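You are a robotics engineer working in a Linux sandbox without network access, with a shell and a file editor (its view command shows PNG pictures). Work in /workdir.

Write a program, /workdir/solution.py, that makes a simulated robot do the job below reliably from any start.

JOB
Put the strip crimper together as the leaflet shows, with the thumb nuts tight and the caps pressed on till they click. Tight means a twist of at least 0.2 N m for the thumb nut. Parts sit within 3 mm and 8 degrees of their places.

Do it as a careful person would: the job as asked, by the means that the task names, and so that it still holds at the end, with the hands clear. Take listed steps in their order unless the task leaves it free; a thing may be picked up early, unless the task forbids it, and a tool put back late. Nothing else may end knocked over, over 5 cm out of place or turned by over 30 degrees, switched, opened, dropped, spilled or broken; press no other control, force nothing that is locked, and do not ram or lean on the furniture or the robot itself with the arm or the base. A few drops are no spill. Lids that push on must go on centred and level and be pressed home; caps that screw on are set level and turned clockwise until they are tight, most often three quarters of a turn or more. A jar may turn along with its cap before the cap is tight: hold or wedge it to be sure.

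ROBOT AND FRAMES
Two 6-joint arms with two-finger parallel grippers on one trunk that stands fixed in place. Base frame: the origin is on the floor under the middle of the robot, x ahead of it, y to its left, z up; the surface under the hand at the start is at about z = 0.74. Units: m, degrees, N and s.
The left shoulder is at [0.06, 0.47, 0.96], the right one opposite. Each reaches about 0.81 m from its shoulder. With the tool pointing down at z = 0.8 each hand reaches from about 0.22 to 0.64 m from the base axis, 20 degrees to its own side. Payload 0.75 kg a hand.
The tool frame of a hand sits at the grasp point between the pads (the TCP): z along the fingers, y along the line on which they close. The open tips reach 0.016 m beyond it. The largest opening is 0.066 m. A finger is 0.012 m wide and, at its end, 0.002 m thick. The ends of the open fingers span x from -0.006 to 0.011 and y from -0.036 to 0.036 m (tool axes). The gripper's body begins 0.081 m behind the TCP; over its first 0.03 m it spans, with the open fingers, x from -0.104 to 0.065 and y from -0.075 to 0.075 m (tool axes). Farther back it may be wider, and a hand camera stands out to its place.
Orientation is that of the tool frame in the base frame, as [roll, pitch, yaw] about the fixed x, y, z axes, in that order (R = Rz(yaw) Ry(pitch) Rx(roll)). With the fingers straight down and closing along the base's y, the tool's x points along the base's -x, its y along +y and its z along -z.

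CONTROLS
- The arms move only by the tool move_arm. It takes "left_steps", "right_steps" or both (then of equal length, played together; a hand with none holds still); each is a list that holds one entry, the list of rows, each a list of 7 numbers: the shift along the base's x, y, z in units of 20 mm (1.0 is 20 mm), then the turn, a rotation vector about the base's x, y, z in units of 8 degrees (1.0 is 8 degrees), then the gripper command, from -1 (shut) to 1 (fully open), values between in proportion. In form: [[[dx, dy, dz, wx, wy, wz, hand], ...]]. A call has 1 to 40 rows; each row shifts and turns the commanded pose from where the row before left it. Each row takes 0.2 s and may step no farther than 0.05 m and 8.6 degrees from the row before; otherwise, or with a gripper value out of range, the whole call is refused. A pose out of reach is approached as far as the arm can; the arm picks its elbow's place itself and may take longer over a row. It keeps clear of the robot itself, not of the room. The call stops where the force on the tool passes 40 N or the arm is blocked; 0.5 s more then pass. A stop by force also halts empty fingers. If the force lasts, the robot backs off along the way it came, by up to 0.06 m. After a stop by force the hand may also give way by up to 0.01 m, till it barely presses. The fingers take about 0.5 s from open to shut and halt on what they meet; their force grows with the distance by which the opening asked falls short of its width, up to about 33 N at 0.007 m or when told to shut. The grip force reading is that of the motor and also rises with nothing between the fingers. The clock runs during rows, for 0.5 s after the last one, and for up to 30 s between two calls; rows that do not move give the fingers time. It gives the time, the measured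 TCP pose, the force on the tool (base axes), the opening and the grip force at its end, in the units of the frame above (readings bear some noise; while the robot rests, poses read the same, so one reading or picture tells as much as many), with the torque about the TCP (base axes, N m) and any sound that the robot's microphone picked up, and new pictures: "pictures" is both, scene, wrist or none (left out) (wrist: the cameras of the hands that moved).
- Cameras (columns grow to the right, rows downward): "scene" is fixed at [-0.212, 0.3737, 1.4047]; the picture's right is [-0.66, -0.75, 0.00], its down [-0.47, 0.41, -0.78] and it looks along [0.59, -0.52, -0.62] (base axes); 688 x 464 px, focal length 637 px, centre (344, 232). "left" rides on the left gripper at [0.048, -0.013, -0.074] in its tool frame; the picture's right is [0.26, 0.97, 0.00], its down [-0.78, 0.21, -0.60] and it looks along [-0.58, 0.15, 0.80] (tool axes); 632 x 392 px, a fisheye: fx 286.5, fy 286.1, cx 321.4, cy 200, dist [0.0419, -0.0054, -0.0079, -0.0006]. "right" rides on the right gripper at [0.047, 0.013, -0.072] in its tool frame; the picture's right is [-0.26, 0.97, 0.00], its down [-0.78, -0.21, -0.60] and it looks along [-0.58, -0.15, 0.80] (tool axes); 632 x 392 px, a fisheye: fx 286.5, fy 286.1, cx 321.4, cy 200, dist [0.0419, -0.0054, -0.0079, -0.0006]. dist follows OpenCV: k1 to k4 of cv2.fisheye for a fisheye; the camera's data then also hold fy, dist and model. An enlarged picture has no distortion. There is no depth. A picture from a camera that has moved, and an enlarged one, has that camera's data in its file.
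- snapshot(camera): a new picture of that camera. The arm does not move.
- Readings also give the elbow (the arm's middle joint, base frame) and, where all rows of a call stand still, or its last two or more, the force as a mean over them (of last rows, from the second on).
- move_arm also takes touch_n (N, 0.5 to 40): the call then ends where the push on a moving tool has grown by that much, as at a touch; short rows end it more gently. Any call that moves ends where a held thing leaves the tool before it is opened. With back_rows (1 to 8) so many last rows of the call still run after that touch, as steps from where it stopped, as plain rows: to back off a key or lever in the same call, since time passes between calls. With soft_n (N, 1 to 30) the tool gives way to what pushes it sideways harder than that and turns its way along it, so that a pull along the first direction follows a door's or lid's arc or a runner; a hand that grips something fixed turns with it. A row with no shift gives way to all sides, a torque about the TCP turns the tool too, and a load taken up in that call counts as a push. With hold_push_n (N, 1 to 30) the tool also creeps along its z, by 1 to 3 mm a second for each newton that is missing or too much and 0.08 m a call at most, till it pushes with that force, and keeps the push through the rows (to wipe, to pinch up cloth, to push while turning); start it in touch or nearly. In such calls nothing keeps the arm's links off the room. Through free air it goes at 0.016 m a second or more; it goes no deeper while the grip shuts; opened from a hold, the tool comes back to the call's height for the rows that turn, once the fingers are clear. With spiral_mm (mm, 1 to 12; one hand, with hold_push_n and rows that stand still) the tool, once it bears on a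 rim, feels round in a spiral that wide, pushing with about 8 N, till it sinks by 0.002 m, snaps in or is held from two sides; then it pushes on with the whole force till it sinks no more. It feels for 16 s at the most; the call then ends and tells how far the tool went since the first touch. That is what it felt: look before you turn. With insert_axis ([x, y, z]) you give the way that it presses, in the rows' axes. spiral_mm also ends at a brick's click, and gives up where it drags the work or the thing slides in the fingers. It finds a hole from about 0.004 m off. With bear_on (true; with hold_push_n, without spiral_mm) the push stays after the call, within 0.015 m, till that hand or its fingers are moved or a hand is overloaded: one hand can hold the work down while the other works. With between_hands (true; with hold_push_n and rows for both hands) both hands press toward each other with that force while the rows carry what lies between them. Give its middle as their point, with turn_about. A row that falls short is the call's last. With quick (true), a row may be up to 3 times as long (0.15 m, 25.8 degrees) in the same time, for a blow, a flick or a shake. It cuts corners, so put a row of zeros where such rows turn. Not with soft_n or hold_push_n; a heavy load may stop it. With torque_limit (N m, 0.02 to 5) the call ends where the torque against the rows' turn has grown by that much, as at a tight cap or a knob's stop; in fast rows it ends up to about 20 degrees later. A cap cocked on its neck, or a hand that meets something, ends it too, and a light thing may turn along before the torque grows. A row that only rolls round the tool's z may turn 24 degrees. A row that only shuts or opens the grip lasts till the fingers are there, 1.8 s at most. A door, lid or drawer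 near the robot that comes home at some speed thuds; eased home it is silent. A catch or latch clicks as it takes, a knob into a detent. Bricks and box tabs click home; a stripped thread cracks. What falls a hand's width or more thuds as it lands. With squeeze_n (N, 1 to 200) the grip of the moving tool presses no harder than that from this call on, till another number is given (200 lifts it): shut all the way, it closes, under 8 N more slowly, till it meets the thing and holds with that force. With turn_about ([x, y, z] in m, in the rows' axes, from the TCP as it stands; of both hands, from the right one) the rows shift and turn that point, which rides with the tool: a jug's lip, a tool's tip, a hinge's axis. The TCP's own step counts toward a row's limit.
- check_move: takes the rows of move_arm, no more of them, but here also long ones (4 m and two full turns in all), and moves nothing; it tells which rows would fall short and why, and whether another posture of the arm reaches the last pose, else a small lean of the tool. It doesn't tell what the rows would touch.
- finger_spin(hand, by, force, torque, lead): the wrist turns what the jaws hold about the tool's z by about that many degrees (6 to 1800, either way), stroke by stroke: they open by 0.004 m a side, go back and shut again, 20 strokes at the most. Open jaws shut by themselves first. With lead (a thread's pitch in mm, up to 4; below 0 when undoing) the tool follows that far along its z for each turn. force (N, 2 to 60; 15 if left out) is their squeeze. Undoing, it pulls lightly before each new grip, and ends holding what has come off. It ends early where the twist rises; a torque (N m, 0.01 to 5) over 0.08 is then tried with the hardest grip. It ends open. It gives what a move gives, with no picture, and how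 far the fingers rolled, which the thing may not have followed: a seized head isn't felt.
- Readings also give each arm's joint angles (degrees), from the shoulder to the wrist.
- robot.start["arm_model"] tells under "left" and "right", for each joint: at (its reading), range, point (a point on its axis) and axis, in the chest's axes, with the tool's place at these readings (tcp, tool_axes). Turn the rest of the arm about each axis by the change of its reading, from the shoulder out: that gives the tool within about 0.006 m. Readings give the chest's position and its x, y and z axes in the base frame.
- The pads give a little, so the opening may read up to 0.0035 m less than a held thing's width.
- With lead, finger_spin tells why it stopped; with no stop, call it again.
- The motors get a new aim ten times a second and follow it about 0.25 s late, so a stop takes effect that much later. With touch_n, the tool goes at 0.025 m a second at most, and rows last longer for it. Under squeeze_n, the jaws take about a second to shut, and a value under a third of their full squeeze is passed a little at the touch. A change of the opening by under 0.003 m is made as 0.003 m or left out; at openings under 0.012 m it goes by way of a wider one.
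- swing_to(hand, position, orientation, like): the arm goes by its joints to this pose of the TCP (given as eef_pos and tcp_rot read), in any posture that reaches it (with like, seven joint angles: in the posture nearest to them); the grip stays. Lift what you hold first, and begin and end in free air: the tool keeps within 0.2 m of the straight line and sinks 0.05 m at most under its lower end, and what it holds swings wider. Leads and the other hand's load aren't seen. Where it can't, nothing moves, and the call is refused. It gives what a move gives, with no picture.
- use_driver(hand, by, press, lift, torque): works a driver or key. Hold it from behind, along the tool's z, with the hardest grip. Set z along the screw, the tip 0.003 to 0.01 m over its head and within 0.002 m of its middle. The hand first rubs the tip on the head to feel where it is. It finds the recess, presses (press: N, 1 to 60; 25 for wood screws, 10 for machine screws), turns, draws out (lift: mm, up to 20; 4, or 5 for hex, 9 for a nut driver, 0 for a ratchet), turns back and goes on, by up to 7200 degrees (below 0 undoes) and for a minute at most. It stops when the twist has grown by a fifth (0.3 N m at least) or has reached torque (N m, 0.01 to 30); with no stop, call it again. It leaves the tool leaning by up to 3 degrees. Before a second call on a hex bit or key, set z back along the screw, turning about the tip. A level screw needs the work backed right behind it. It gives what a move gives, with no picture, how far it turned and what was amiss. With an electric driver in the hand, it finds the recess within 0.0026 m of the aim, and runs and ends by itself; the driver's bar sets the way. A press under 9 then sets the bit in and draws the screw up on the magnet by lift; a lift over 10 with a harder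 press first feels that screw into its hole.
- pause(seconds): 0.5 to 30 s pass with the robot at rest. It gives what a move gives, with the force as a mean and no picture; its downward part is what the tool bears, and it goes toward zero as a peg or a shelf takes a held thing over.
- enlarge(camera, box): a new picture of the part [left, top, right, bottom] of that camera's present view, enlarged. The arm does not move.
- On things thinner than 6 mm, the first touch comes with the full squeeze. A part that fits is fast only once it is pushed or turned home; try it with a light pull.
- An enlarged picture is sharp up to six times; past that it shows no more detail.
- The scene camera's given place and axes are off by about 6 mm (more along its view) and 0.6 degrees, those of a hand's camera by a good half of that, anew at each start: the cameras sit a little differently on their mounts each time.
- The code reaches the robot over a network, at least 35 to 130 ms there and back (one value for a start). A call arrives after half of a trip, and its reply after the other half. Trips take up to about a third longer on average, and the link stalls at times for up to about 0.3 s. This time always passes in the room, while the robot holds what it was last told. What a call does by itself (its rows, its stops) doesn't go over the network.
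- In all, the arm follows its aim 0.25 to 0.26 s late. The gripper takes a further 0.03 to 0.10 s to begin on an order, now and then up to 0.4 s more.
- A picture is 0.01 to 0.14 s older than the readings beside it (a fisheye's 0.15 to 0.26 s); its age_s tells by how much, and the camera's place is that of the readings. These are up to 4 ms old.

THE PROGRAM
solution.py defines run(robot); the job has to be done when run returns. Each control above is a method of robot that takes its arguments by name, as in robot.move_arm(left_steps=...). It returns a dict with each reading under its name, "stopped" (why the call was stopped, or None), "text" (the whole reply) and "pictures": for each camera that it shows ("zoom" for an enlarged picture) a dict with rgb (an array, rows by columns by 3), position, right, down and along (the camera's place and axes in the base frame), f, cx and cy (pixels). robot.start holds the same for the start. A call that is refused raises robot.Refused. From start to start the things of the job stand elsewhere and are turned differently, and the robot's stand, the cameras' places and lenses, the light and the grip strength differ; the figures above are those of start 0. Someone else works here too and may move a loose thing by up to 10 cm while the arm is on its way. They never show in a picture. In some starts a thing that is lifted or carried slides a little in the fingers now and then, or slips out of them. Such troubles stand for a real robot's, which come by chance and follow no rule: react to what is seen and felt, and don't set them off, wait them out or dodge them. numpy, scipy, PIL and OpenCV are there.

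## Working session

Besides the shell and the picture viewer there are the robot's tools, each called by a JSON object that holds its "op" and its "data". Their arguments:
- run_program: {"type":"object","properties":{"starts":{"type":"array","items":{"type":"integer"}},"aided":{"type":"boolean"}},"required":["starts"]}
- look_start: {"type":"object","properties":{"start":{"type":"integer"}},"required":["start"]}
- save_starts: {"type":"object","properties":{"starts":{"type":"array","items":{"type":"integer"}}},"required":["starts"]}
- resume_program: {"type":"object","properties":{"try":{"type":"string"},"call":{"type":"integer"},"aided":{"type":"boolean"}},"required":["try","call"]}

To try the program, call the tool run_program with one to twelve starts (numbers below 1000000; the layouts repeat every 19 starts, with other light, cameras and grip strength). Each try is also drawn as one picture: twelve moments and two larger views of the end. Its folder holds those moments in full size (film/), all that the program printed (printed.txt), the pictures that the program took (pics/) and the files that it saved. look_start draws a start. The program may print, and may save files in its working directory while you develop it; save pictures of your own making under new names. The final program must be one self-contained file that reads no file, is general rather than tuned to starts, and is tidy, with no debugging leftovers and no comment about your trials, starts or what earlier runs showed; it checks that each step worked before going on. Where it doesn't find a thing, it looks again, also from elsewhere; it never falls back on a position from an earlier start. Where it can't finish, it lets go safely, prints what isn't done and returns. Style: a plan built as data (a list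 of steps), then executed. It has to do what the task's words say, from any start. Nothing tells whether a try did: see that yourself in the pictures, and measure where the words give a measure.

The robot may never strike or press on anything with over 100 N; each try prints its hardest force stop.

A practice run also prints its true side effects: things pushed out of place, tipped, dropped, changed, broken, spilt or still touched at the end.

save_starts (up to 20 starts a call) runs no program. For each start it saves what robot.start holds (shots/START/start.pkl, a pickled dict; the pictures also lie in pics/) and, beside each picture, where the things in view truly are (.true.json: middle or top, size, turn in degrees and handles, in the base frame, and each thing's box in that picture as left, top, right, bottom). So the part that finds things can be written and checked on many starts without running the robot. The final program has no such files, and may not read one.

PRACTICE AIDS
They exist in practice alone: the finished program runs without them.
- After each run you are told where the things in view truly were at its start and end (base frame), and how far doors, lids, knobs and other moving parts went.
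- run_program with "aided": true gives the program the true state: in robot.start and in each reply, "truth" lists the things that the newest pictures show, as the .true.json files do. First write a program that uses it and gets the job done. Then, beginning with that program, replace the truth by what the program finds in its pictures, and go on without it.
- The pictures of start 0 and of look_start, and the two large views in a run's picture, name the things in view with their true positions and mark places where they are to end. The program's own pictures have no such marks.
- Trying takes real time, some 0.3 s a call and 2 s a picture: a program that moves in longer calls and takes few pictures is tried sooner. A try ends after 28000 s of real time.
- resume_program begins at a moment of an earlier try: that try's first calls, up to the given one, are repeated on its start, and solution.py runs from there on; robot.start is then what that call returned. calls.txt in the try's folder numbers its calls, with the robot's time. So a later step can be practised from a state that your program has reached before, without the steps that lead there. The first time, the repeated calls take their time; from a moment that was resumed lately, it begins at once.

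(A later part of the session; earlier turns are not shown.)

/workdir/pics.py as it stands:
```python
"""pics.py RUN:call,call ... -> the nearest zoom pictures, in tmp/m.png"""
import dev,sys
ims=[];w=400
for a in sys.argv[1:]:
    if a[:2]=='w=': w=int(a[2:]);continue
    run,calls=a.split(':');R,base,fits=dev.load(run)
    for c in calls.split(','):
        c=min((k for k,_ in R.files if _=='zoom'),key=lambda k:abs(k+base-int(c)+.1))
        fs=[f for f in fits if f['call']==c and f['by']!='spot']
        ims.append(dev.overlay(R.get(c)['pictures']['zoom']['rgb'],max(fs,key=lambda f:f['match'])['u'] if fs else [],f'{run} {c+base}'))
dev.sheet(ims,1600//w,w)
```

```bash
cd /workdir && cat src/1_head.py src/4_arm.py
```

```text
"""Assembles the strip crimper.

The hand cameras do all the measuring: edge models of the fingers, the base and the parts are fitted to their
pictures.  The right hand assembles; what lies out of its reach is first set down where it can take it.
"""
from collections import namedtuple
from contextlib import contextmanager, suppress
from dataclasses import dataclass
from itertools import cycle, product

import cv2
import numpy as np
from scipy.optimize import least_squares
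from scipy.spatial.transform import Rotation

MM, DEG = 1e-3, np.pi / 180
EX, EY, EZ = np.eye(3)


from dev import log, checkpoint  #D
class Trouble(Exception):
    """A step did not work."""


# ---------------------------------------------------------------------------------------------------- poses

def rot(vector):
    return cv2.Rodrigues(np.asarray(vector, float))[0]


def rotvec(R):
    return Rotation.from_matrix(R).as_rotvec()


def pose(R=np.eye(3), p=(0, 0, 0)):
    T = np.eye(4)
    T[:3, :3], T[:3, 3] = R, p
    return T


def shift(p):
    return pose(p=p)


def turn(vector, about=(0, 0, 0)):
    R = rot(vector)
    return pose(R, about - R @ about)


def twist(x):
    """The pose for six numbers: a rotation vector and a shift."""
    return pose(rot(x[:3]), x[3:])


def untwist(T):
    return np.r_[rotvec(T[:3, :3]), T[:3, 3]]


def inv(T):
    return pose(T[:3, :3].T, -T[:3, :3].T @ T[:3, 3])


def apply(T, points):
    return np.asarray(points) @ T[:3, :3].T + T[:3, 3]


def norm(v):
    return np.linalg.norm(v, axis=-1)


def unit(v):
    return v / (norm(v)[..., None] + 1e-15)


def radial(angle):
    return np.stack([np.cos(angle), np.sin(angle), np.zeros_like(angle)], -1)


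def wrap(angle, period=2 * np.pi):
    return (angle + period / 2) % period - period / 2


def heading(T):
    return np.arctan2(T[1, 0], T[0, 0])


def upright(p, yaw=0.):
    return pose(rot(EZ * yaw), p)


def downward(yaw, lean=0.):
    """A hand pointing down, its camera looking toward `yaw`, its fingertips leaning that way by `lean`."""
    return rot(EZ * yaw) @ rot(-EY * lean) @ np.diag([-1., 1, -1])


# ------------------------------------------------------------------------------------------------ the arms

Look = namedtuple('Look', 'arm q opening picture')


class Arm:
    """One arm.  `q` are joint readings; the true joints lie `offsets` from them."""
    JOINTS = [0, 1, 3, 4, 5, 6]
    STIFFNESS = np.array([26, 160, 136, 6, 22, 6])     # N m / rad
    STARTING = np.array([1, 2, 5, .5, 1, .3])    # what it costs in precision to set each joint moving

    def __init__(self, robot, side):
        self.robot, self.side = robot, side
        model, chest = robot.start['arm_model'][side], np.array(robot.start['chest position'])
        self.q = self.q_model = np.radians(model['at'])[self.JOINTS]
        self.limits = np.radians(model['range'])[self.JOINTS].T
        self.limits[0, 4] = 8 * DEG     # a straight wrist would have to spin to follow a line
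        self.points = np.array(model['point'])[self.JOINTS] + chest
        self.axes = unit(np.array(model['axis'])[self.JOINTS])
        self.tool = pose(Rotation.from_matrix(np.transpose(model['tool_axes'])).as_matrix(), model['tcp'] + chest)
        self.shoulder = self.points[1]
        self.heard = ''
        self.read(robot.start)
        self.aim = None
        self.grip = WIDEST
        # A joint stops short of its aim by its sag and by its friction; both are learnt as the arm moves.
        self.lag = np.radians([[0, -.7, -.45, 0, 0, 0], [.15, .62, .48, .15, .25, .15]]).T
        self.lag_doubt = np.tile(np.diag(np.radians([.2, .1]) ** 2), (6, 1, 1))
        self.offsets = np.zeros(6)
        self.gains = np.ones(3)     # these take the cast out of its camera's colours
        camera = robot.start['pictures'][side]
        self.fisheye = Picture(camera)
        axes = Rotation.from_matrix(np.transpose([camera['right'], camera['down'], camera['along']])).as_matrix()
        self.mount = inv(self.hand()) @ pose(axes, camera['position'])

    # ---- kinematics

    def tcp(self, q, with_jacobian=False):
        T, axes, points = np.eye(4), [], []
        for axis, point, angle in zip(self.axes, self.points, q - self.q_model):
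            axes.append(T[:3, :3] @ axis)
            points.append(apply(T, point))
            T = T @ turn(axis * angle, point)
        T = T @ self.tool
        return (T, np.c_[axes, np.cross(axes, T[:3, 3] - points)].T) if with_jacobian else T

    def joints_for_tcp(self, goal, q):
        for _ in range(30):
            T, J = self.tcp(q, True)
            error = np.r_[rotvec(goal[:3, :3] @ T[:3, :3].T), goal[:3, 3] - T[:3, 3]]
            if abs(error).max() < 1e-6:
                return q
            step = np.linalg.solve(J.T @ J + 1e-6 * np.eye(6), J.T @ error)
            q = q + step * min(1, .4 / abs(step).max())
        return None

    def hand(self, q=None):
        return self.tcp((self.q if q is None else q) + self.offsets) @ TIPS

    def camera(self, q=None):
        return self.hand(q) @ self.mount

    def solve(self, hand, near=None):
        """The joint readings at which the hand has this pose, or None if it is out of easy reach."""
        wrist = apply(hand @ inv(TIPS) @ inv(self.tool), self.points[4]) - self.shoulder
        if norm(wrist) > (.591 if near is None else .602):
            return None
        bearing = np.arctan2(wrist[1], wrist[0])
        seed = np.array([np.sign(self.axes[0, 2]) * bearing, .5, 1, 0, 1.4, 0]) if near is None else near + self.offsets
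        q = self.joints_for_tcp(hand @ inv(TIPS), seed)
        if q is None:
            return None
        q = wrap(q - self.offsets)
        margin = (12 if near is None else 1) * DEG
        return q if (q > self.limits[0] + margin).all() and (q < self.limits[1] - margin).all() else None

    def joints_near(self, hand, near):
        q = self.solve(hand, near)
        if q is None:
            raise Trouble(f'the {self.side} hand cannot reach {hand[:3, 3].round(2)}')
        return q

    def bearing(self, point):
        return np.arctan2(*(point - self.shoulder)[1::-1])

    def reach(self, point):
        return norm((point - self.shoulder)[..., :2])

    # ---- moving

    def read(self, reply):
        self.reply = reply
        R = Rotation.from_euler('xyz', reply[f'{self.side}_tcp_rot'], degrees=True).as_matrix()
        rounded = np.radians(reply[f'{self.side}_joint angles'])[self.JOINTS]
        q = self.joints_for_tcp(pose(R, reply[f'{self.side}_eef_pos']), rounded)
        self.q = rounded if q is None else q
        self.heard += reply.get('heard') or ''
        self.opening = reply[f'{self.side}_opening']
        self.force = np.array(reply[f'{self.side}_ft_force'])
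        self.twist = reply[f'{self.side}_moment'][2]

    def anchor(self):
        """Gives the robot an aim that is known here: the one that keeps the arm where it is."""
        self.aim = self.tcp(self.q + self.lag[:, 0])
        angles = Rotation.from_matrix(self.aim[:3, :3]).as_euler('xyz', degrees=True)
        with suppress(self.robot.Refused):  # as it is next to the robot's body, where the aim is about that anyway
            self.read(self.robot.swing_to(hand=self.side, position=self.aim[:3, 3].tolist(),
                                          orientation=angles.tolist(), like=self.reply[f'{self.side}_joint angles']))

    def send(self, aims, swift=False, **options):
        rows = []
        for aim in aims:
            step = np.r_[(aim[:3, 3] - self.aim[:3, 3]) / .02, rotvec(aim[:3, :3] @ self.aim[:3, :3].T) / (8 * DEG)]
            count = int(max(norm(step[:3]) / 2.45, norm(step[3:]) / (2.95 if swift else 1.06))) + 1
            rows += [[*map(float, step / count), float(2 * self.grip / WIDEST - 1)]] * count
            self.aim = aim
        for first in range(0, len(rows), 40):
            self.read(self.robot.move_arm(**{f'{self.side}_steps': [rows[first:first + 40]]}, **options))
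            if self.reply['stopped']:
                raise Trouble(f'the {self.side} arm was stopped: {self.reply["stopped"]}')
            if 'out of reach' in self.reply['text']:
                raise Trouble(f'the {self.side} arm fell short')

    def follow(self, path, free=True, **options):
        """Goes through joint readings, aiming beyond each by what the joint will lag; learns that in `free` air."""
        q, way, aims = self.q, np.zeros(6), []
        for goal in path:
            way = np.where(abs(goal - q) > .02 * DEG / len(path), np.sign(goal - q), way)
            q = goal
            aims.append(q + self.lag[:, 0] + way * self.lag[:, 1])
        moved, pace = abs(q - self.q).max(), abs(q - ([self.q] + list(path))[-2]).max()
        self.send([self.tcp(aim) for aim in aims + aims[-1:]], **options)
        self.lag_doubt += np.diag(np.radians([.01 + .4 * moved, .003 + .03 * moved]) ** 2)
        for k in np.flatnonzero(way * free):
            h, P = np.array([1, way[k]]), self.lag_doubt[k]
            gain = P @ h / (h @ P @ h + (.07 * DEG + .04 * pace) ** 2)
            self.lag[k] += gain * (aims[-1][k] - self.q[k] - h @ self.lag[k])
            P -= np.outer(gain, h @ P)
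        log('follow', len(path), 'err', ((self.q - q) / DEG).round(2), 'way', way.astype(int), 'F', self.force, level=2)  #D
        if self.reply.get('heard'): log('heard', self.reply['heard'], self.opening)  #D

    def rest(self, rows=1, grip=None):
        """Stays where it is without pushing; the fingers may open or shut."""
        self.grip = self.grip if grip is None else min(grip, WIDEST)
        self.follow([self.q] * rows)

    def travel(self, hand):
        """Goes to a pose in a straight line, turning as the joints' ranges allow; for long ways through free air."""
        start, goal = self.hand()[:3, 3], self.joints_near(hand, None)
        rows = int(max(norm(hand[:3, 3] - start) / .04, abs(goal - self.q).max() / (7.5 * DEG))) + 1
        path = np.linspace(self.q, goal, rows + 1)
        for q, point in zip(path, np.linspace(start, hand[:3, 3], rows + 1)):
            straight = self.solve(pose(self.hand(q)[:3, :3], point), q)
            q[:] = q if straight is None else straight
        self.follow(path[1:])

    def glide(self, hand, pace=.012, free=True):
        """Goes to a pose near by along a straight line, at most `pace` in a row."""
        start, path = self.hand(), [self.q]
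        way = untwist(inv(start) @ hand)
        count = int(max(norm(way[3:]) / pace, norm(way[:3]) / (6 * DEG))) + 1
        for k in range(count):
            path.append(self.joints_near(start @ twist(way * (k + 1) / count), path[-1]))
        self.follow(path[1:], free)

    def nudge(self, hand, focus, rows=1, free=True):
        """A small, exact move of the point `focus` of the hand.  Joints that it can do without stay stuck."""
        now = self.hand()
        at = apply(now, focus)
        tcp, J = self.tcp(self.q + self.offsets, True)
        J[3:] += np.cross(J[:3].T, at - tcp[:3, 3]).T
        weight = 1 / np.array([.35 * DEG] * 3 + [.1 * MM, .1 * MM, .4 * MM])
        J, error = J * weight[:, None], np.r_[rotvec(hand[:3, :3] @ now[:3, :3].T), apply(hand, focus) - at] * weight

        def attempt(moving):
            step = np.zeros(6)
            step[moving] = np.linalg.lstsq(J[:, moving], error, rcond=None)[0]
            return norm(J @ step - error) ** 2 + self.STARTING @ moving, step
        step = min((attempt(np.array(moving)) for moving in product((False, True), repeat=6)), key=lambda a: a[0])[1]
        self.follow(np.linspace(self.q, self.q + step, rows + 1)[1:], free)

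    def push(self, hand, force, rows=3):
        """Makes for a pose near by and bears down there with a force."""
        goal = self.joints_near(hand, self.q)
        load = -force * self.tcp(goal + self.offsets, True)[1][5] / self.STIFFNESS
        aim = self.tcp(goal + self.lag[:, 0] + np.tanh(load / (.3 * DEG)) * self.lag[:, 1] + load)
        way = untwist(inv(self.aim) @ aim)
        self.send([self.aim @ twist(way * (k + 1) / rows) for k in range(rows)])

    def haul(self, way):
        """Shifts the hand against a steady drag, bearing harder on each joint that stays behind."""
        start, load, count = self.hand(), np.zeros(6), int(norm(way) / .003) + 1
        for k in *range(1, count), count, count, count:
            goal = self.joints_near(shift(way * k / count) @ start, self.q)
            self.send([self.tcp(goal + self.lag[:, 0] + load)] * 2)
            load += .6 * (goal - self.q)
            log('haul', ((self.hand() - start)[:3, 3] / MM).round(1), (load / DEG).round(1), self.force, level=2)  #D

    def roll(self, to, pace=23 * DEG, **options):
        """Turns the last joint alone; as its reading grows, a hand that points down turns clockwise."""
        angle = to - self.joints_for_tcp(self.aim, self.q)[5]
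        count = min(int(abs(angle) / pace) + 1, 40)
        self.send([self.aim @ turn(EZ * angle * (k + 1) / count) for k in range(count)], swift=True, **options)

    def place(self, hand, focus, within):
        """Brings the point `focus` of the hand to within a distance, sideways, of where it is at a pose."""
        self.glide(hand)
        for _ in range(5):
            error = apply(self.hand(), focus) - apply(hand, focus)
            log('place', (error / MM).round(2), level=2)  #D
            if norm(error[:2]) < within and abs(error[2]) < max(2 * within, MM):
                break
            self.nudge(hand, focus)

    def over(self, hand, height):
        """The pose straight above another with the fingertips at a height, drawn in if the arm needs that."""
        lifted, inward = shift(EZ * max(height - hand[2, 3], 0)) @ hand, -radial(self.bearing(hand[:3, 3]))
        goals = (shift(inward * back) @ lifted for back in np.arange(0, .05, .005))
        return next((goal for goal in goals if self.solve(goal) is not None), lifted)

    def rise(self, height):
        if self.hand()[2, 3] < height - 5 * MM:
            self.glide(self.over(self.hand(), height), .025)

    # ---- looking

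    def look(self, point=None, radius=None):
        """An enlarged picture: of a ball round a point, or else of the view past the fingers."""
        centre, half = np.array([self.fisheye.centre[0], 130]), 130
        if point is not None:
            X = apply(inv(self.camera()), point)
            centre, half = self.fisheye.pixel(X), int(np.clip(radius / norm(X) * self.fisheye.focal[0], 40, 190))
        corner = np.clip(np.round(centre) - half, 0, self.fisheye.size - 2 * half)
        reply = self.robot.enlarge(camera=self.side, box=[int(v) for v in (*corner, *(corner + 2 * half))])
        return Look(self, self.q, self.opening, Picture(reply['pictures']['zoom'], self.gains))

    def view(self, point, distance, yaw=None, lean=-22 * DEG):
        """A pose of the hand that shows a point past the fingers, leaning by `lean` or as much more as it takes."""
        yaw = self.bearing(point) if yaw is None else yaw
        for lean in np.arange(lean, 40 * DEG, 3 * DEG):
            camera = pose(downward(yaw, lean)) @ self.mount
            hand = pose(downward(yaw, lean), point - apply(camera, distance * np.array([0, -.24, .97])))
            if self.solve(hand) is not None:
                return hand
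        raise Trouble(f'the {self.side} camera cannot be brought to see {point.round(2)}')

    def covers(self, opening):
        """Tells which points, in the camera's axes, the fingers hide."""
        return lambda X: behind_fingers(apply(self.mount, X), self.mount[:3, 3], opening)
```

```bash
cd /workdir && cat lg.sh; ./lg.sh 028_start218 100 300 2>/dev/null | cut -c1-200 | head -120
```

```text
#!/bin/bash
grep -v -E "^[0-9]+ [0-9]+s    " /workdir/runs/$1/log.txt | awk -v a=${2:-0} -v b=${3:-99999} '!($1 ~ /^[0-9]+$/) || ($1>=a && $1<=b)' | sed -E 's/ +/ /g; s/\[ /[/g; s/ \]/]/g' | cut -c1-${W:-150}
105 162s grasp spacer sleeve right yaw 60 lean 0 cost 0.0
109 166s close 0.92 [-0.2 -0.6 -0.]
113 173s shut [-0.3 -0. 0.3] opening 0.0147 26.2
117 178s held 0.92 154 moved [-0. 0.1 -0. 0. -0.1 0.7] at [-0.2 -0.08 12.3] axis [0.3 0.1]
118 178s base 0.74 212 [0. 0.03 0.04 0.08 0.33 0.03]
119 180s === step hover 
120 180s held 0.92 154 moved [-0. 0. -0. -0. -0. 0.] at [-0.17 -0.09 12.26] axis [0.3 0.1]
121 180s base 0.85 132 [-0.06 0. -0.23 -1.55 0.31 -0.6]
126 186s gate 0.053 from [0.1 0.2 1.7] dip [-0.6 0.1 -0.8] push [1.9 0.4 -5.3] to [1.9 0.4 -5.3] [1.2 1.7 4.5]
127 189s seat [1.1 0.35 0.4] [-2.1 -2.1 11.9]
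132 195s check 0.83 [0. -0.2 -0. -0.5 -1.4 0.5]
132 195s === step 2 steel bush
132 195s far 0.518
135 199s spot [0.45 -0.088 0.74] 0.2
135 199s grasp steel bush right yaw 45 lean 26 cost 0.0
139 204s close 1 [0.1 -0.9 0.7]
144 211s shut [-0.9 0.6 -0.9] opening 0.011 26.4
148 216s held? 0.32
149 216s held 1 151 moved [-0.5 -0.2 -0. -0.4 -0.9 -7.3] at [9.31 -0.37 18.97] axis [-25.2 0.6]
151 222s set down [-0.7 0.5 -1.] [-1.3 0. 5.]
156 228s grasp steel bush right yaw 45 lean 0 cost 0.0
159 232s close 1 [0.3 0. -0.7]
165 240s TROUBLE something is in the way of the fingers at the steel bush
170 246s base 0.8 475 [0.04 -0.06 0.23 2.5 -1.3 0.47]
170 246s base 0.8 478 [0.08 -0.06 0.23 2.51 -1.3 0.47]
172 248s base 0.87 346 [0.01 0.04 -0.05 -0.9 0.84 -0.68]
173 248s check 0.29 [-0. 0.2 -0. -2.2 0.5 0.4]
174 248s check 0.39 [0.1 0.2 0. -1.9 0.5 2.]
174 248s far 0.517
176 251s grasp steel bush right yaw 25 lean 0 cost 0.0
179 255s close 1 [0.7 -0.4 -1.2]
189 267s shut [-1.4 0.2 -1.2] opening 0.0108 25.9
193 272s held 1 152 moved [0.2 0. -0. 0.7 0.1 2.1] at [0.47 -0.17 12.42] axis [0.1 0.3]
194 272s base 0.88 280 [0.05 0.01 -0.02 -0.38 0.19 0.87]
195 275s === step hover 
196 275s held 1 152 moved [0.1 -0. 0. -0.1 0. 0.1] at [0.51 -0.14 12.29] axis [0.2 0.3]
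197 275s base 0.94 228 [-0.07 0.03 -0.02 -0.03 -0.14 -0.05]
205 284s gate 0.053 from [0.9 1.2 1.3] dip [0.9 0.3 -1.7] push [1.3 0.3 -6.1] to [1.3 0.3 -6.1] [-3.3 -1.3 2.5]
206 287s seat [0.08 0.39 -0.17] [1.2 0.4 8.5]
211 292s check 1 [0. -0.1 0. 0.1 0.3 0.3]
211 292s === step 3 bronze collar
211 292s far 0.517
214 295s grasp bronze collar right yaw 15 lean 0 cost 0.0
217 299s close 0.99 [0.1 -0.5 0.1]
223 307s shut [0. -0.5 -0.8] opening 0.0244 26.3
227 312s held 0.98 83 moved [0. -1. 0. 0.6 0. -1.3] at [0.62 -0.13 5.13] axis [0.5 0.3]
228 312s base 0.88 283 [-0.06 -0.02 0.02 0.15 -0.31 0.3]
229 315s TROUBLE the right arm was stopped: stopped in row 4 (right hand): the held thing left the tool; the commanded pose is now the measured one
234 320s base 0.8 458 [0.05 -0.03 0.13 0.58 -0.44 -0.51]
234 320s base 0.8 458 [0.08 -0.04 0.13 0.58 -0.43 -0.51]
236 322s base 0.87 320 [-0.01 0.05 -0.08 -0.85 0.69 0.13]
237 322s check 0.28 [0. 0. 0. -0.9 2.6 0.1]
238 322s check 0.29 [0.5 0.1 -0. 1.7 -0.2 0.9]
238 322s far 0.517
240 326s grasp bronze collar right yaw 55 lean 0 cost 0.0
243 330s close 0.96 [0.4 -0.3 0.6]
246 334s shut [0.1 0.5 0.2] opening 0.0249 25.7
250 340s held 0.95 88 moved [0.2 -0.3 -0. 0.4 0.4 0.4] at [-0.23 -0.08 1.61] axis [0.2 -0.]
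251 340s base 0.84 252 [0.03 -0.06 -0.09 0.18 -0.16 0.15]
252 342s === step hover 
253 342s held 0.95 88 moved [-0.2 0.1 0. -0. -0.1 0.] at [-0.16 -0.1 1.59] axis [-0.1 0.]
254 342s base 0.9 236 [0. 0. -0.01 0.3 0.54 0.12]
261 350s gate 0.034 from [0.4 -0.2 2.2] dip [0.6 0. -1.4] push [0.8 0.1 -4.3] to [0.8 0.1 -4.3] [3.4 0.8 3.7]
264 355s seat [-0.35 -0.21 7.01] [-2.2 -1.6 12.2]
265 355s held 0.89 87 moved [-0.1 -0.2 -0. 0.1 0. -0.1] at [-0.2 -0.14 1.65] axis [-0.1 0.2]
265 355s TROUBLE the bronze collar sticks on the middle stud
272 364s base 0.8 458 [-0.04 -0.01 0.21 0.35 -1.43 -0.38]
272 364s base 0.8 460 [-0.04 0.01 0.21 0.35 -1.44 -0.38]
274 366s base 0.88 318 [0. 0.03 -0.14 -0.26 0.91 0.05]
275 366s check 0.88 [-0.1 0.2 0. 0.3 0. -0.6]
275 366s === step 4 bronze collar
275 366s far 0.517
277 368s gone bronze collar [0.464 -0.246 0.746]
279 371s gone bronze collar [0.464 -0.246 0.746]
```

```bash
cd /workdir && cat src/3_shapes.py
```

```text
# ------------------------------------------------------------------------------------------ the things

@dataclass(eq=False)
class Kind:
    """A kind of part.  Its frame lies under its middle, with z up its axis."""
    name: str
    radius: float
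    height: float
    bore: float             # radius of the hole in its top
    fixed: np.ndarray       # edges that do not depend on the view
    solids: list            # (radius or outline, bottom, top) of what hides its edges
    period: float = 0.      # the turn after which it looks the same; 0 if it is round
    dome: float = 0.        # the height of its rounded top
    clarity: float = 1.     # the share of its edges that stand out; glossy sides mirror what is round them

    def __post_init__(self):
        def radii(outline):
            rim = polygon(outline, 0, 40)[:, 0]
            return np.interp(np.arange(720) * DEG / 2, np.arctan2(rim[:, 1], rim[:, 0]), norm(rim), period=2 * np.pi)
        self.solids = [(r if np.isscalar(r) else radii(r), z0, z1) for r, z0, z1 in self.solids]

    def model(self, eye):
        e = [self.fixed] + [flanks(r, z0, z1, eye) for r, z0, z1 in self.solids if np.isscalar(r)]
        if self.dome:
            centre, size = EZ * (self.height - self.dome), np.array([self.radius, self.radius, self.dome])
            view = (eye - centre) / size
            side = unit(np.cross(view, EZ))
            axes = np.array([side, np.cross(side, unit(view)), unit(view)])
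            rim = (radial(np.linspace(.1, np.pi - .1, 30)) * np.sqrt(1 - norm(view) ** -2) + EZ / norm(view)) @ axes
            e.append(edges(centre + rim * size, np.cross(rim, view) * size, rim * size))
        e = np.concatenate(e)
        return e[~self.hides(e[:, 0], eye)]

    def hides(self, X, eye):
        ray = X[:, None] + unit(eye - X)[:, None] * np.geomspace(.4 * MM, .07, 40)[:, None]
        r, angle, z = norm(ray[..., :2]), np.arctan2(ray[..., 1], ray[..., 0]), ray[..., 2]
        hidden = np.zeros(len(X), bool)
        for outline, z0, z1 in self.solids:
            if not np.isscalar(outline):
                outline = outline[np.round(angle / DEG * 2).astype(int)]
            hidden |= ((r < outline - 5e-5) & (r > self.bore + 5e-5) & (z > z0) & (z < z1 - 5e-5)).any(1)
        return hidden


CHAMFER = .6 * MM


def tube(name, r, h, bore, chamfers_show=True, clarity=1.):
    c = CHAMFER
    fixed = [circle(r - c, h), circle(r, c / 3), circle(bore + c, h, 24)]
    fixed += [circle(r, h - c), circle(bore, h - c, 24)] * chamfers_show
    return Kind(name, r, h, bore + c, np.concatenate(fixed), [(r, c / 3, h - c)], clarity=clarity)


def cap(name, r, h, dome):
    return Kind(name, r, h, 0, circle(r, 0, 60), [(r, 0, h - dome)], dome=dome, clarity=.85)


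def rollers():
    tooth = np.array([[18.53, -1.85, 0], [21, -1.46, 0], [23.15, -.61, 0]]) * MM
    tooth = np.r_[tooth, tooth[::-1] * [1, -1, 1]]
    flutes = np.concatenate([tooth @ rot(EZ * k * 20 * DEG).T for k in range(18)])
    hexagon = .0112 * radial(np.arange(6) * 60 * DEG)
    body = [polygon(flutes, .024), polygon(flutes, 0)]
    hub = [circle(.00633, .047), polygon(hexagon, .047, 6), circle(.0117, .024), circle(.0117, .0344)]
    return (Kind('plain roller', .023, .024, .00633, np.concatenate(body + [circle(.00633, .024)]),
                 [(flutes, 0, .024)], 20 * DEG),
            Kind('driving roller', .023, .047, .00633, np.concatenate(body + hub),
                 [(flutes, 0, .024), (.0117, .024, .0344), (hexagon, .035, .047)], 60 * DEG))


def knob():
    angle = np.arange(48) * 7.5 * DEG
    lobes = radial(angle) * (.0227 + .00227 * np.cos(6 * angle))[:, None]
    fixed = [polygon(lobes, .02, 2), polygon(lobes, 0, 2), circle(.0063, .02)]
    return Kind('knob', .025, .02, .0063, np.concatenate(fixed), [(lobes, 0, .02)], 60 * DEG)


def thumb_nut():
    knurl = radial(np.arange(72) * 5 * DEG) * np.resize([1, .97], 72)[:, None]
    fixed = [polygon(.0124 * knurl, .014), polygon(.013 * knurl, .0134), polygon(.013 * knurl, .0045),
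             circle(.00385, .014, 24)]
    return Kind('thumb nut', .013, .014, .0039, np.concatenate(fixed), [(.013 * knurl, .0045, .0134)], 10 * DEG,
                clarity=.8)


def bridge_plate():
    corners = [radial((np.linspace(0, 90, 5) + 90 * k) * DEG) * .012 + [x * .083, y * .008, 0]
               for k, (x, y) in enumerate([(1, 1), (-1, 1), (-1, -1), (1, -1)])]
    outline = np.concatenate(corners)
    fixed = [polygon(outline, z) for z in (0, .007)]
    fixed += [line([-.08, y, z], [.08, y, z], 30, EY * y) for y in (-.02, .02) for z in (0, .007)]
    fixed += [circle(.0124, .007, 30, (.0218, 0))] + [circle(.0034, .007, 16, (x, 0)) for x in (-.078, -.0218, .078)]
    return Kind('bridge plate', .02, .007, 0, np.concatenate(fixed), [(outline, 0, .007)], 360 * DEG)


SLEEVE = tube('spacer sleeve', .008, .034, .00335)
BUSH = tube('steel bush', .006, .034, .00335, clarity=.8)
COLLAR = tube('bronze collar', .013, .009, .00635, chamfers_show=False)
GUIDE = tube('guide roller', .011, .030, .00335)
GREEN_CAP = cap('green cap', .008, .013, .004)
RED_CAP = cap('red cap', .011, .0145, .0055)
PLAIN, DRIVING = rollers()
KNOB, NUT, BRIDGE = knob(), thumb_nut(), bridge_plate()

# The base's frame lies in the middle of its top.  Its posts: place, radius, height and chamfer.
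Post = namedtuple('Post', 'name x y radius height chamfer')
STUD_A = Post('outer stud', -.078, .022, .00296, .053, .0011)
STUD_B = Post('middle stud', -.0218, .022, .00296, .053, .0011)
STUD_C = Post('other outer stud', .078, .022, .00296, .053, .0011)
SHAFT = Post('shaft', .0218, .022, .00594, .073, .0015)
PIN_A = Post('pin', -.0235, -.038, .00296, .039, .0011)
PIN_B = Post('other pin', .0235, -.038, .00296, .039, .0011)
POSTS = STUD_A, STUD_B, STUD_C, SHAFT, PIN_A, PIN_B
BASE_HALF, BASE_SIDE, BASE_FILLET = np.array([.1, .06]), .0144, .00293
BASE_TOP = .016     # above the table


def base_outline(eye):
    """The outline of the base's slab, whose edges are rounded."""
    e = []
    for axis, sign in (0, 1), (0, -1), (1, 1), (1, -1):
        out, along = np.eye(3)[axis] * sign, np.eye(3)[1 - axis]
        depth = BASE_SIDE - BASE_FILLET if eye @ out > BASE_HALF[axis] else BASE_FILLET
        core = out * (BASE_HALF[axis] - BASE_FILLET) - EZ * depth
        n = unit(np.cross(along, eye - core))
        n *= np.sign(n @ out)
        half = along * (BASE_HALF[1 - axis] - .006)
        e.append(line(core + BASE_FILLET * n - half, core + BASE_FILLET * n + half, 50 if axis else 30, n, BLUER))
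    return np.concatenate(e)


def base_model(eye):
    e = [base_outline(eye)]
    for _, x, y, r, h, c in POSTS:
        e += [circle(r - .9 * c, h, 16, (x, y)), circle(r, h - 1.1 * c, 20, (x, y)), circle(r, 0, 12, (x, y)),
              flanks(r, .003, h - c, eye, 8, (x, y))]
    e = np.concatenate(e)
    return e[~behind_cylinders(e[:, 0], eye, [(x, y, r - 2e-4, 0, h - 1.3 * c) for _, x, y, r, h, c in POSTS])]


# A tray is a square with rounded corners.  Its frame lies in its middle, level with the top of its rim.
TRAY_HALF, TRAY_CORNER, TRAY_WALL = .13, .012, .005
TRAY_RIM, TRAY_FLOOR = .012, .004   # above the table
TRAY_EDGES = polygon(TRAY_HALF * np.array([[1, 1], [-1, 1], [-1, -1], [1, -1]]), 0, 80)


def beyond_rim(tray, X):
    """How far points lie outside the middle of a tray's rim, seen from above; negative in the tray."""
    d = abs(apply(inv(tray), X)[..., :2]) - TRAY_HALF + TRAY_CORNER
    return norm(d.clip(0)) + d.max(-1).clip(None, 0) - TRAY_CORNER + TRAY_WALL / 2


# A hand's frame lies between the ends of its fingers.  Each finger is a pyramid; its faces lie, at a height d above
# its end, at a + b d from the middle (half width) or from the opening's side (inner and outer face).
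HALF_WIDTH, OUTER_HALF_WIDTH, INNER_FACE, OUTER_FACE = (.0051, .345), (.0048, .205), (0, .097), (.0019, .44)
TIPS = shift([.0034, 0, .016])     # the hand in the axes of the TCP
WIDEST = .066


def finger_edges(opening):
    def corner(width, face, x, y, d):
        return np.array([x * (width[0] + width[1] * d), y * (opening / 2 + face[0] + face[1] * d), -d])
    e = []
    for y in -1, 1:
        far, near, outer = (HALF_WIDTH, INNER_FACE, -1, y), (HALF_WIDTH, INNER_FACE, 1, y), \
            (OUTER_HALF_WIDTH, OUTER_FACE, 1, y)
        e += [line(corner(*far, 0), corner(*far, .03), 20, (-1, -y, 0), DARKER),
              line(corner(*near, 0), corner(*far, 0), 10, (0, -y, 1), DARKER),
              line(corner(*outer, 0), corner(*outer, .03), 20, (1, y, 1), DARKER)]
    return np.concatenate(e)


def behind_fingers(X, eye, opening, margin=.7 * MM):
    hidden = np.zeros(len(X), bool)
    half = opening / 2
    for y in -1, 1:
        blade = [(0, 0, 1, margin), (0, -y, -INNER_FACE[1], margin - half),
                 (0, y, OUTER_FACE[1], half + OUTER_FACE[0] + margin)]
        blade += [(x, 0, HALF_WIDTH[1], HALF_WIDTH[0] + margin) for x in (-1, 1)]
        root = [(0, 0, 1, -.047), (0, -y, 0, -half - .007), (0, y, 0, half + .05), (1, 0, 0, .023), (-1, 0, 0, .023)]
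        hidden |= behind_planes(X, eye, blade) | behind_planes(X, eye, root)
    return hidden
```

```bash
cd /workdir && python3 pics.py 028_start218:227,236,237,253,265,274,275,277 w=420 && ./lg.sh 028_start218 275 600 | head -40
```

```text
275 366s check 0.88 [-0.1 0.2 0. 0.3 0. -0.6]
275 366s === step 4 bronze collar
275 366s far 0.517
277 368s gone bronze collar [0.464 -0.246 0.746]
279 371s gone bronze collar [0.464 -0.246 0.746]
350 517s TROUBLE no bronze collar is to be seen
352 520s far 0.517
424 666s TROUBLE no bronze collar is to be seen
426 669s far 0.517
498 816s TROUBLE no bronze collar is to be seen
500 819s far 0.517
572 964s TROUBLE no bronze collar is to be seen
574 967s far 0.517
```

View /workdir/tmp/m.png

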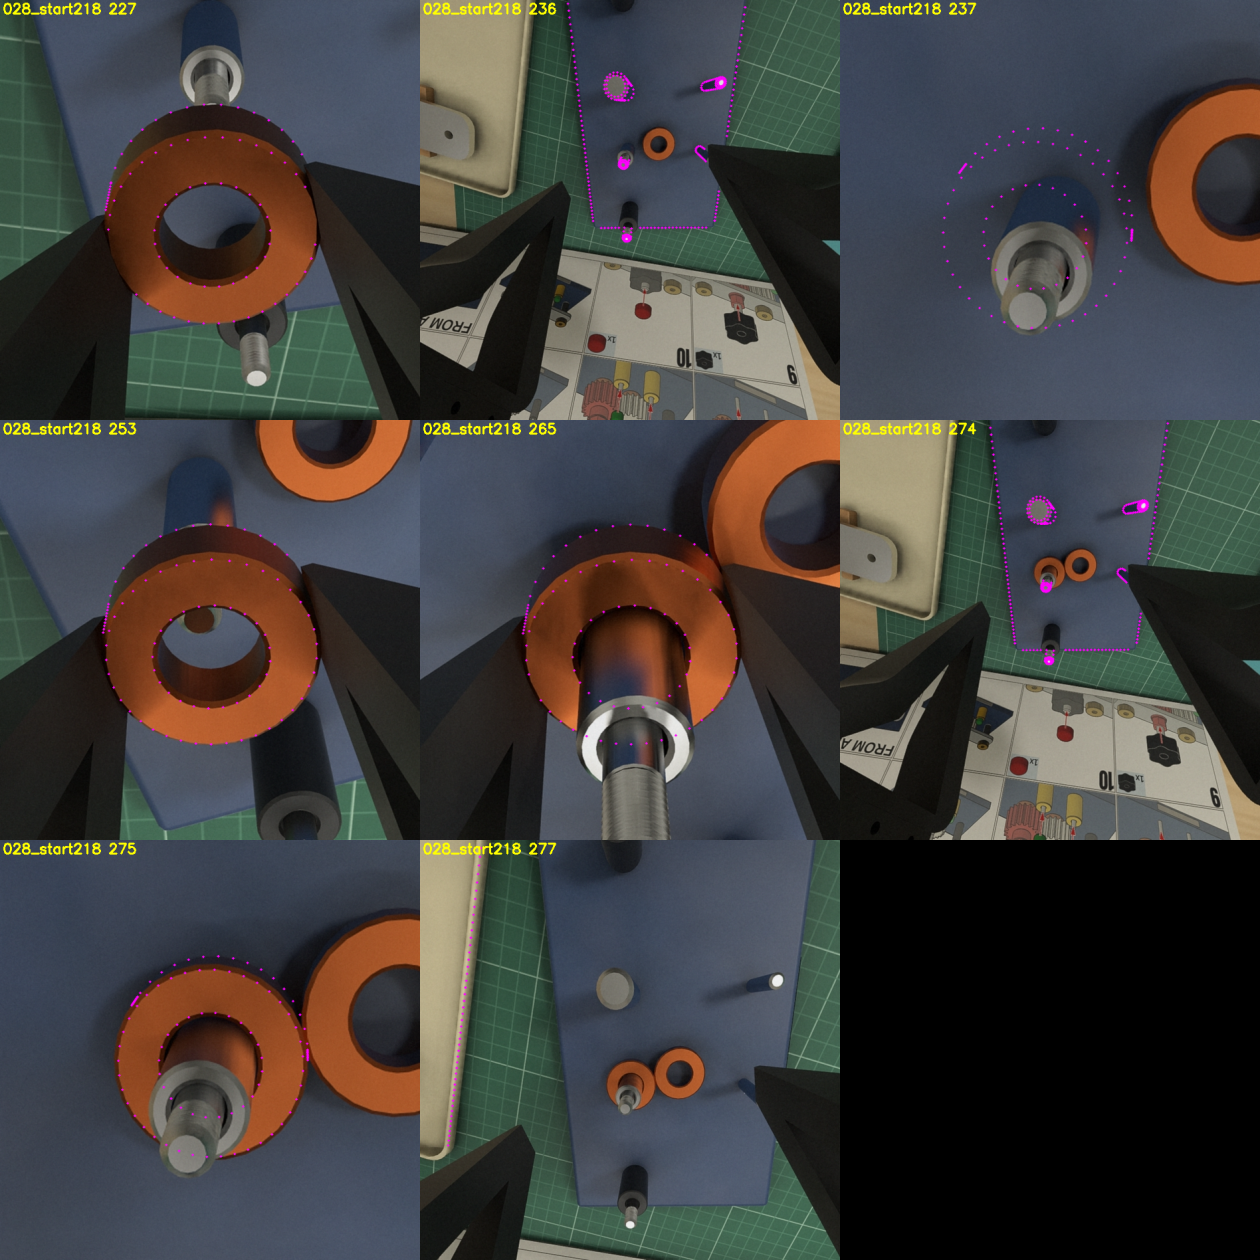

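```bash
cd /workdir && for f in runs/0{19,2}*_start*/log.txt; do awk -v f=$(dirname $f | xargs basename) '/=== step [0-9]/{s=$0; sub(/.*=== step /,"",s)} /left the tool|slipped out/{print f, $1, s}' $f; done; cat tmp/chk13.py; python3 tmp/chk13.py 2>/dev/null | tail -40
```

```text
019_start192 76 0 spacer sleeve
019_start204 576 11 bridge plate
019_start207 497 9 green cap
023_start213 878 14 thumb nut
023_start218 534 11 bridge plate
023_start225 552 12 thumb nut
023_start226 623 12 thumb nut
024_start242 536 11 bridge plate
024_start326 522 11 bridge plate
028_start218 229 3 bronze collar
028_start338 223 4 bronze collar
028_start338 942 14 thumb nut
import re,glob,collections
cnt=collections.Counter()
for f in sorted(glob.glob('/workdir/runs/01[79]_*/log.txt')+glob.glob('/workdir/runs/02[34]_*/log.txt')):
    kind=None;first=False
    for l in open(f):
        m=re.search(r' grasp (\w+( \w+)?) (left|right)',l)
        if m: kind=m[1];first=True;cnt[kind]+=1
        m=re.search(r' held (\S+) \d+ moved \[(.*?)\]',l)
        if m:
            v=[float(x) for x in m[2].split()]
            if max(map(abs,v[3:]))>2.2 or max(map(abs,v[:2]))>5: print(f.split('/')[-2],l.split()[0],kind,'first' if first else '',m[1],v)
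            first=False
print(cnt)
017_start3 367 driving roller first 0.88 [-0.8, 0.2, 0.2, 0.2, -0.5, -7.3]
017_start5 270 plain roller first 0.98 [0.0, 0.2, -0.2, -0.1, -0.1, -4.3]
017_start7 663 thumb nut  0.92 [-0.4, 0.1, 3.1, 0.4, -0.9, 5.3]
017_start7 716 thumb nut  0.92 [0.1, 0.6, -4.2, -0.5, 0.4, 5.0]
017_start7 765 thumb nut  0.93 [0.0, 0.4, 0.6, -0.3, 0.2, 6.6]
017_start7 832 thumb nut  0.92 [-0.0, 0.1, 2.1, -0.8, 0.7, 5.9]
017_start7 883 thumb nut  0.92 [-0.0, 0.2, -2.2, -0.5, 0.4, 5.1]
017_start8 501 bridge plate first 0.99 [0.1, -0.2, -0.3, 0.0, 0.1, -4.1]
017_start8 656 thumb nut  0.96 [0.0, -0.3, -0.8, 1.1, -1.7, 7.5]
017_start8 787 thumb nut  0.94 [-0.1, 0.2, 2.4, -1.5, -1.0, 5.5]
019_start201 313 plain roller first 0.97 [0.4, -0.1, -0.1, -0.4, 0.7, -4.0]
019_start202 273 plain roller first 0.99 [-0.1, -0.1, -0.0, 0.8, 0.7, 2.6]
019_start202 597 thumb nut first 0.95 [-1.4, -0.4, -0.4, 1.6, -0.3, 2.9]
019_start202 615 thumb nut first 0.93 [0.0, -0.7, 0.2, 0.7, 0.3, 2.8]
019_start203 250 bronze collar first 0.91 [0.2, -0.5, 0.0, 0.8, -0.2, -2.8]
019_start203 304 plain roller first 0.99 [0.5, -0.2, 1.1, 0.6, 0.0, -3.3]
019_start203 546 green cap first 1 [1.1, 0.1, -0.0, 0.2, -0.1, 2.3]
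019_start203 807 thumb nut first 0.97 [-0.3, 0.0, 0.0, 0.1, -0.2, 2.4]
019_start207 519 green cap first 1 [0.3, 0.2, 0.0, 1.7, -1.3, 3.0]
019_start208 249 bronze collar first 0.9 [0.5, -0.6, 0.0, 1.3, 0.1, 2.3]
023_start209 491 thumb nut first 1 [0.1, -0.2, -0.2, 0.7, 0.7, 2.4]
023_start209 509 thumb nut first 1 [0.1, -0.4, -0.1, 0.8, 1.0, 2.7]
023_start213 117 spacer sleeve first 0.97 [0.2, -0.3, 0.0, 1.1, 2.2, 3.9]
023_start213 203 bronze collar first 1.0 [-0.3, 0.2, -0.0, 0.8, 0.2, -2.3]
023_start217 961 thumb nut first 1 [0.8, 0.9, -0.3, 1.1, 2.2, 4.1]
023_start218 217 bronze collar first 0.96 [0.0, -0.8, 0.0, 0.5, 0.1, -2.7]
023_start218 1125 knob  0.97 [8.3, 0.3, 0.2, -0.1, 1.8, 0.6]
023_start218 1133 knob  0.98 [5.1, -0.1, 0.0, 0.0, 1.0, 0.6]
023_start219 92 spacer sleeve first 0.92 [-0.0, -0.1, 0.0, 0.8, -0.6, 2.5]
024_start231 629 thumb nut first 1 [0.0, -0.0, -0.0, 1.5, 2.6, 3.8]
024_start233 154 steel bush first 1 [0.2, 0.1, 0.0, 0.1, 1.0, 2.8]
024_start233 240 plain roller first 0.96 [-0.2, 0.1, 0.1, 0.2, 0.5, 2.5]
024_start239 828 thumb nut first 1 [0.3, -0.1, 0.0, 1.2, 2.6, 4.3]
024_start241 318 plain roller first 0.98 [0.0, -0.0, -0.1, -0.2, 0.3, -5.4]
024_start241 337 plain roller first 0.98 [-0.0, 0.2, 0.1, -0.0, 0.1, -4.8]
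024_start241 1001 thumb nut first 1 [0.3, 0.2, -0.0, 0.8, 1.0, 2.8]
024_start242 297 plain roller first 0.98 [-0.4, 0.1, -0.2, -0.2, -0.5, -8.3]
024_start242 324 driving roller first 0.95 [-0.1, -0.0, -0.2, -0.0, -0.2, -4.6]
024_start242 385 guide roller first 0.92 [0.3, -0.2, 0.0, 1.4, 2.4, 3.8]
Counter({'thumb nut': 249, 'green cap': 142, 'guide roller': 131, 'spacer sleeve': 128, 'bronze collar': 106, 'steel bush': 86, 'plain roller': 79, 'bridge plate': 43, 'driving roller': 42, 'knob': 25, 'red cap': 24})
```

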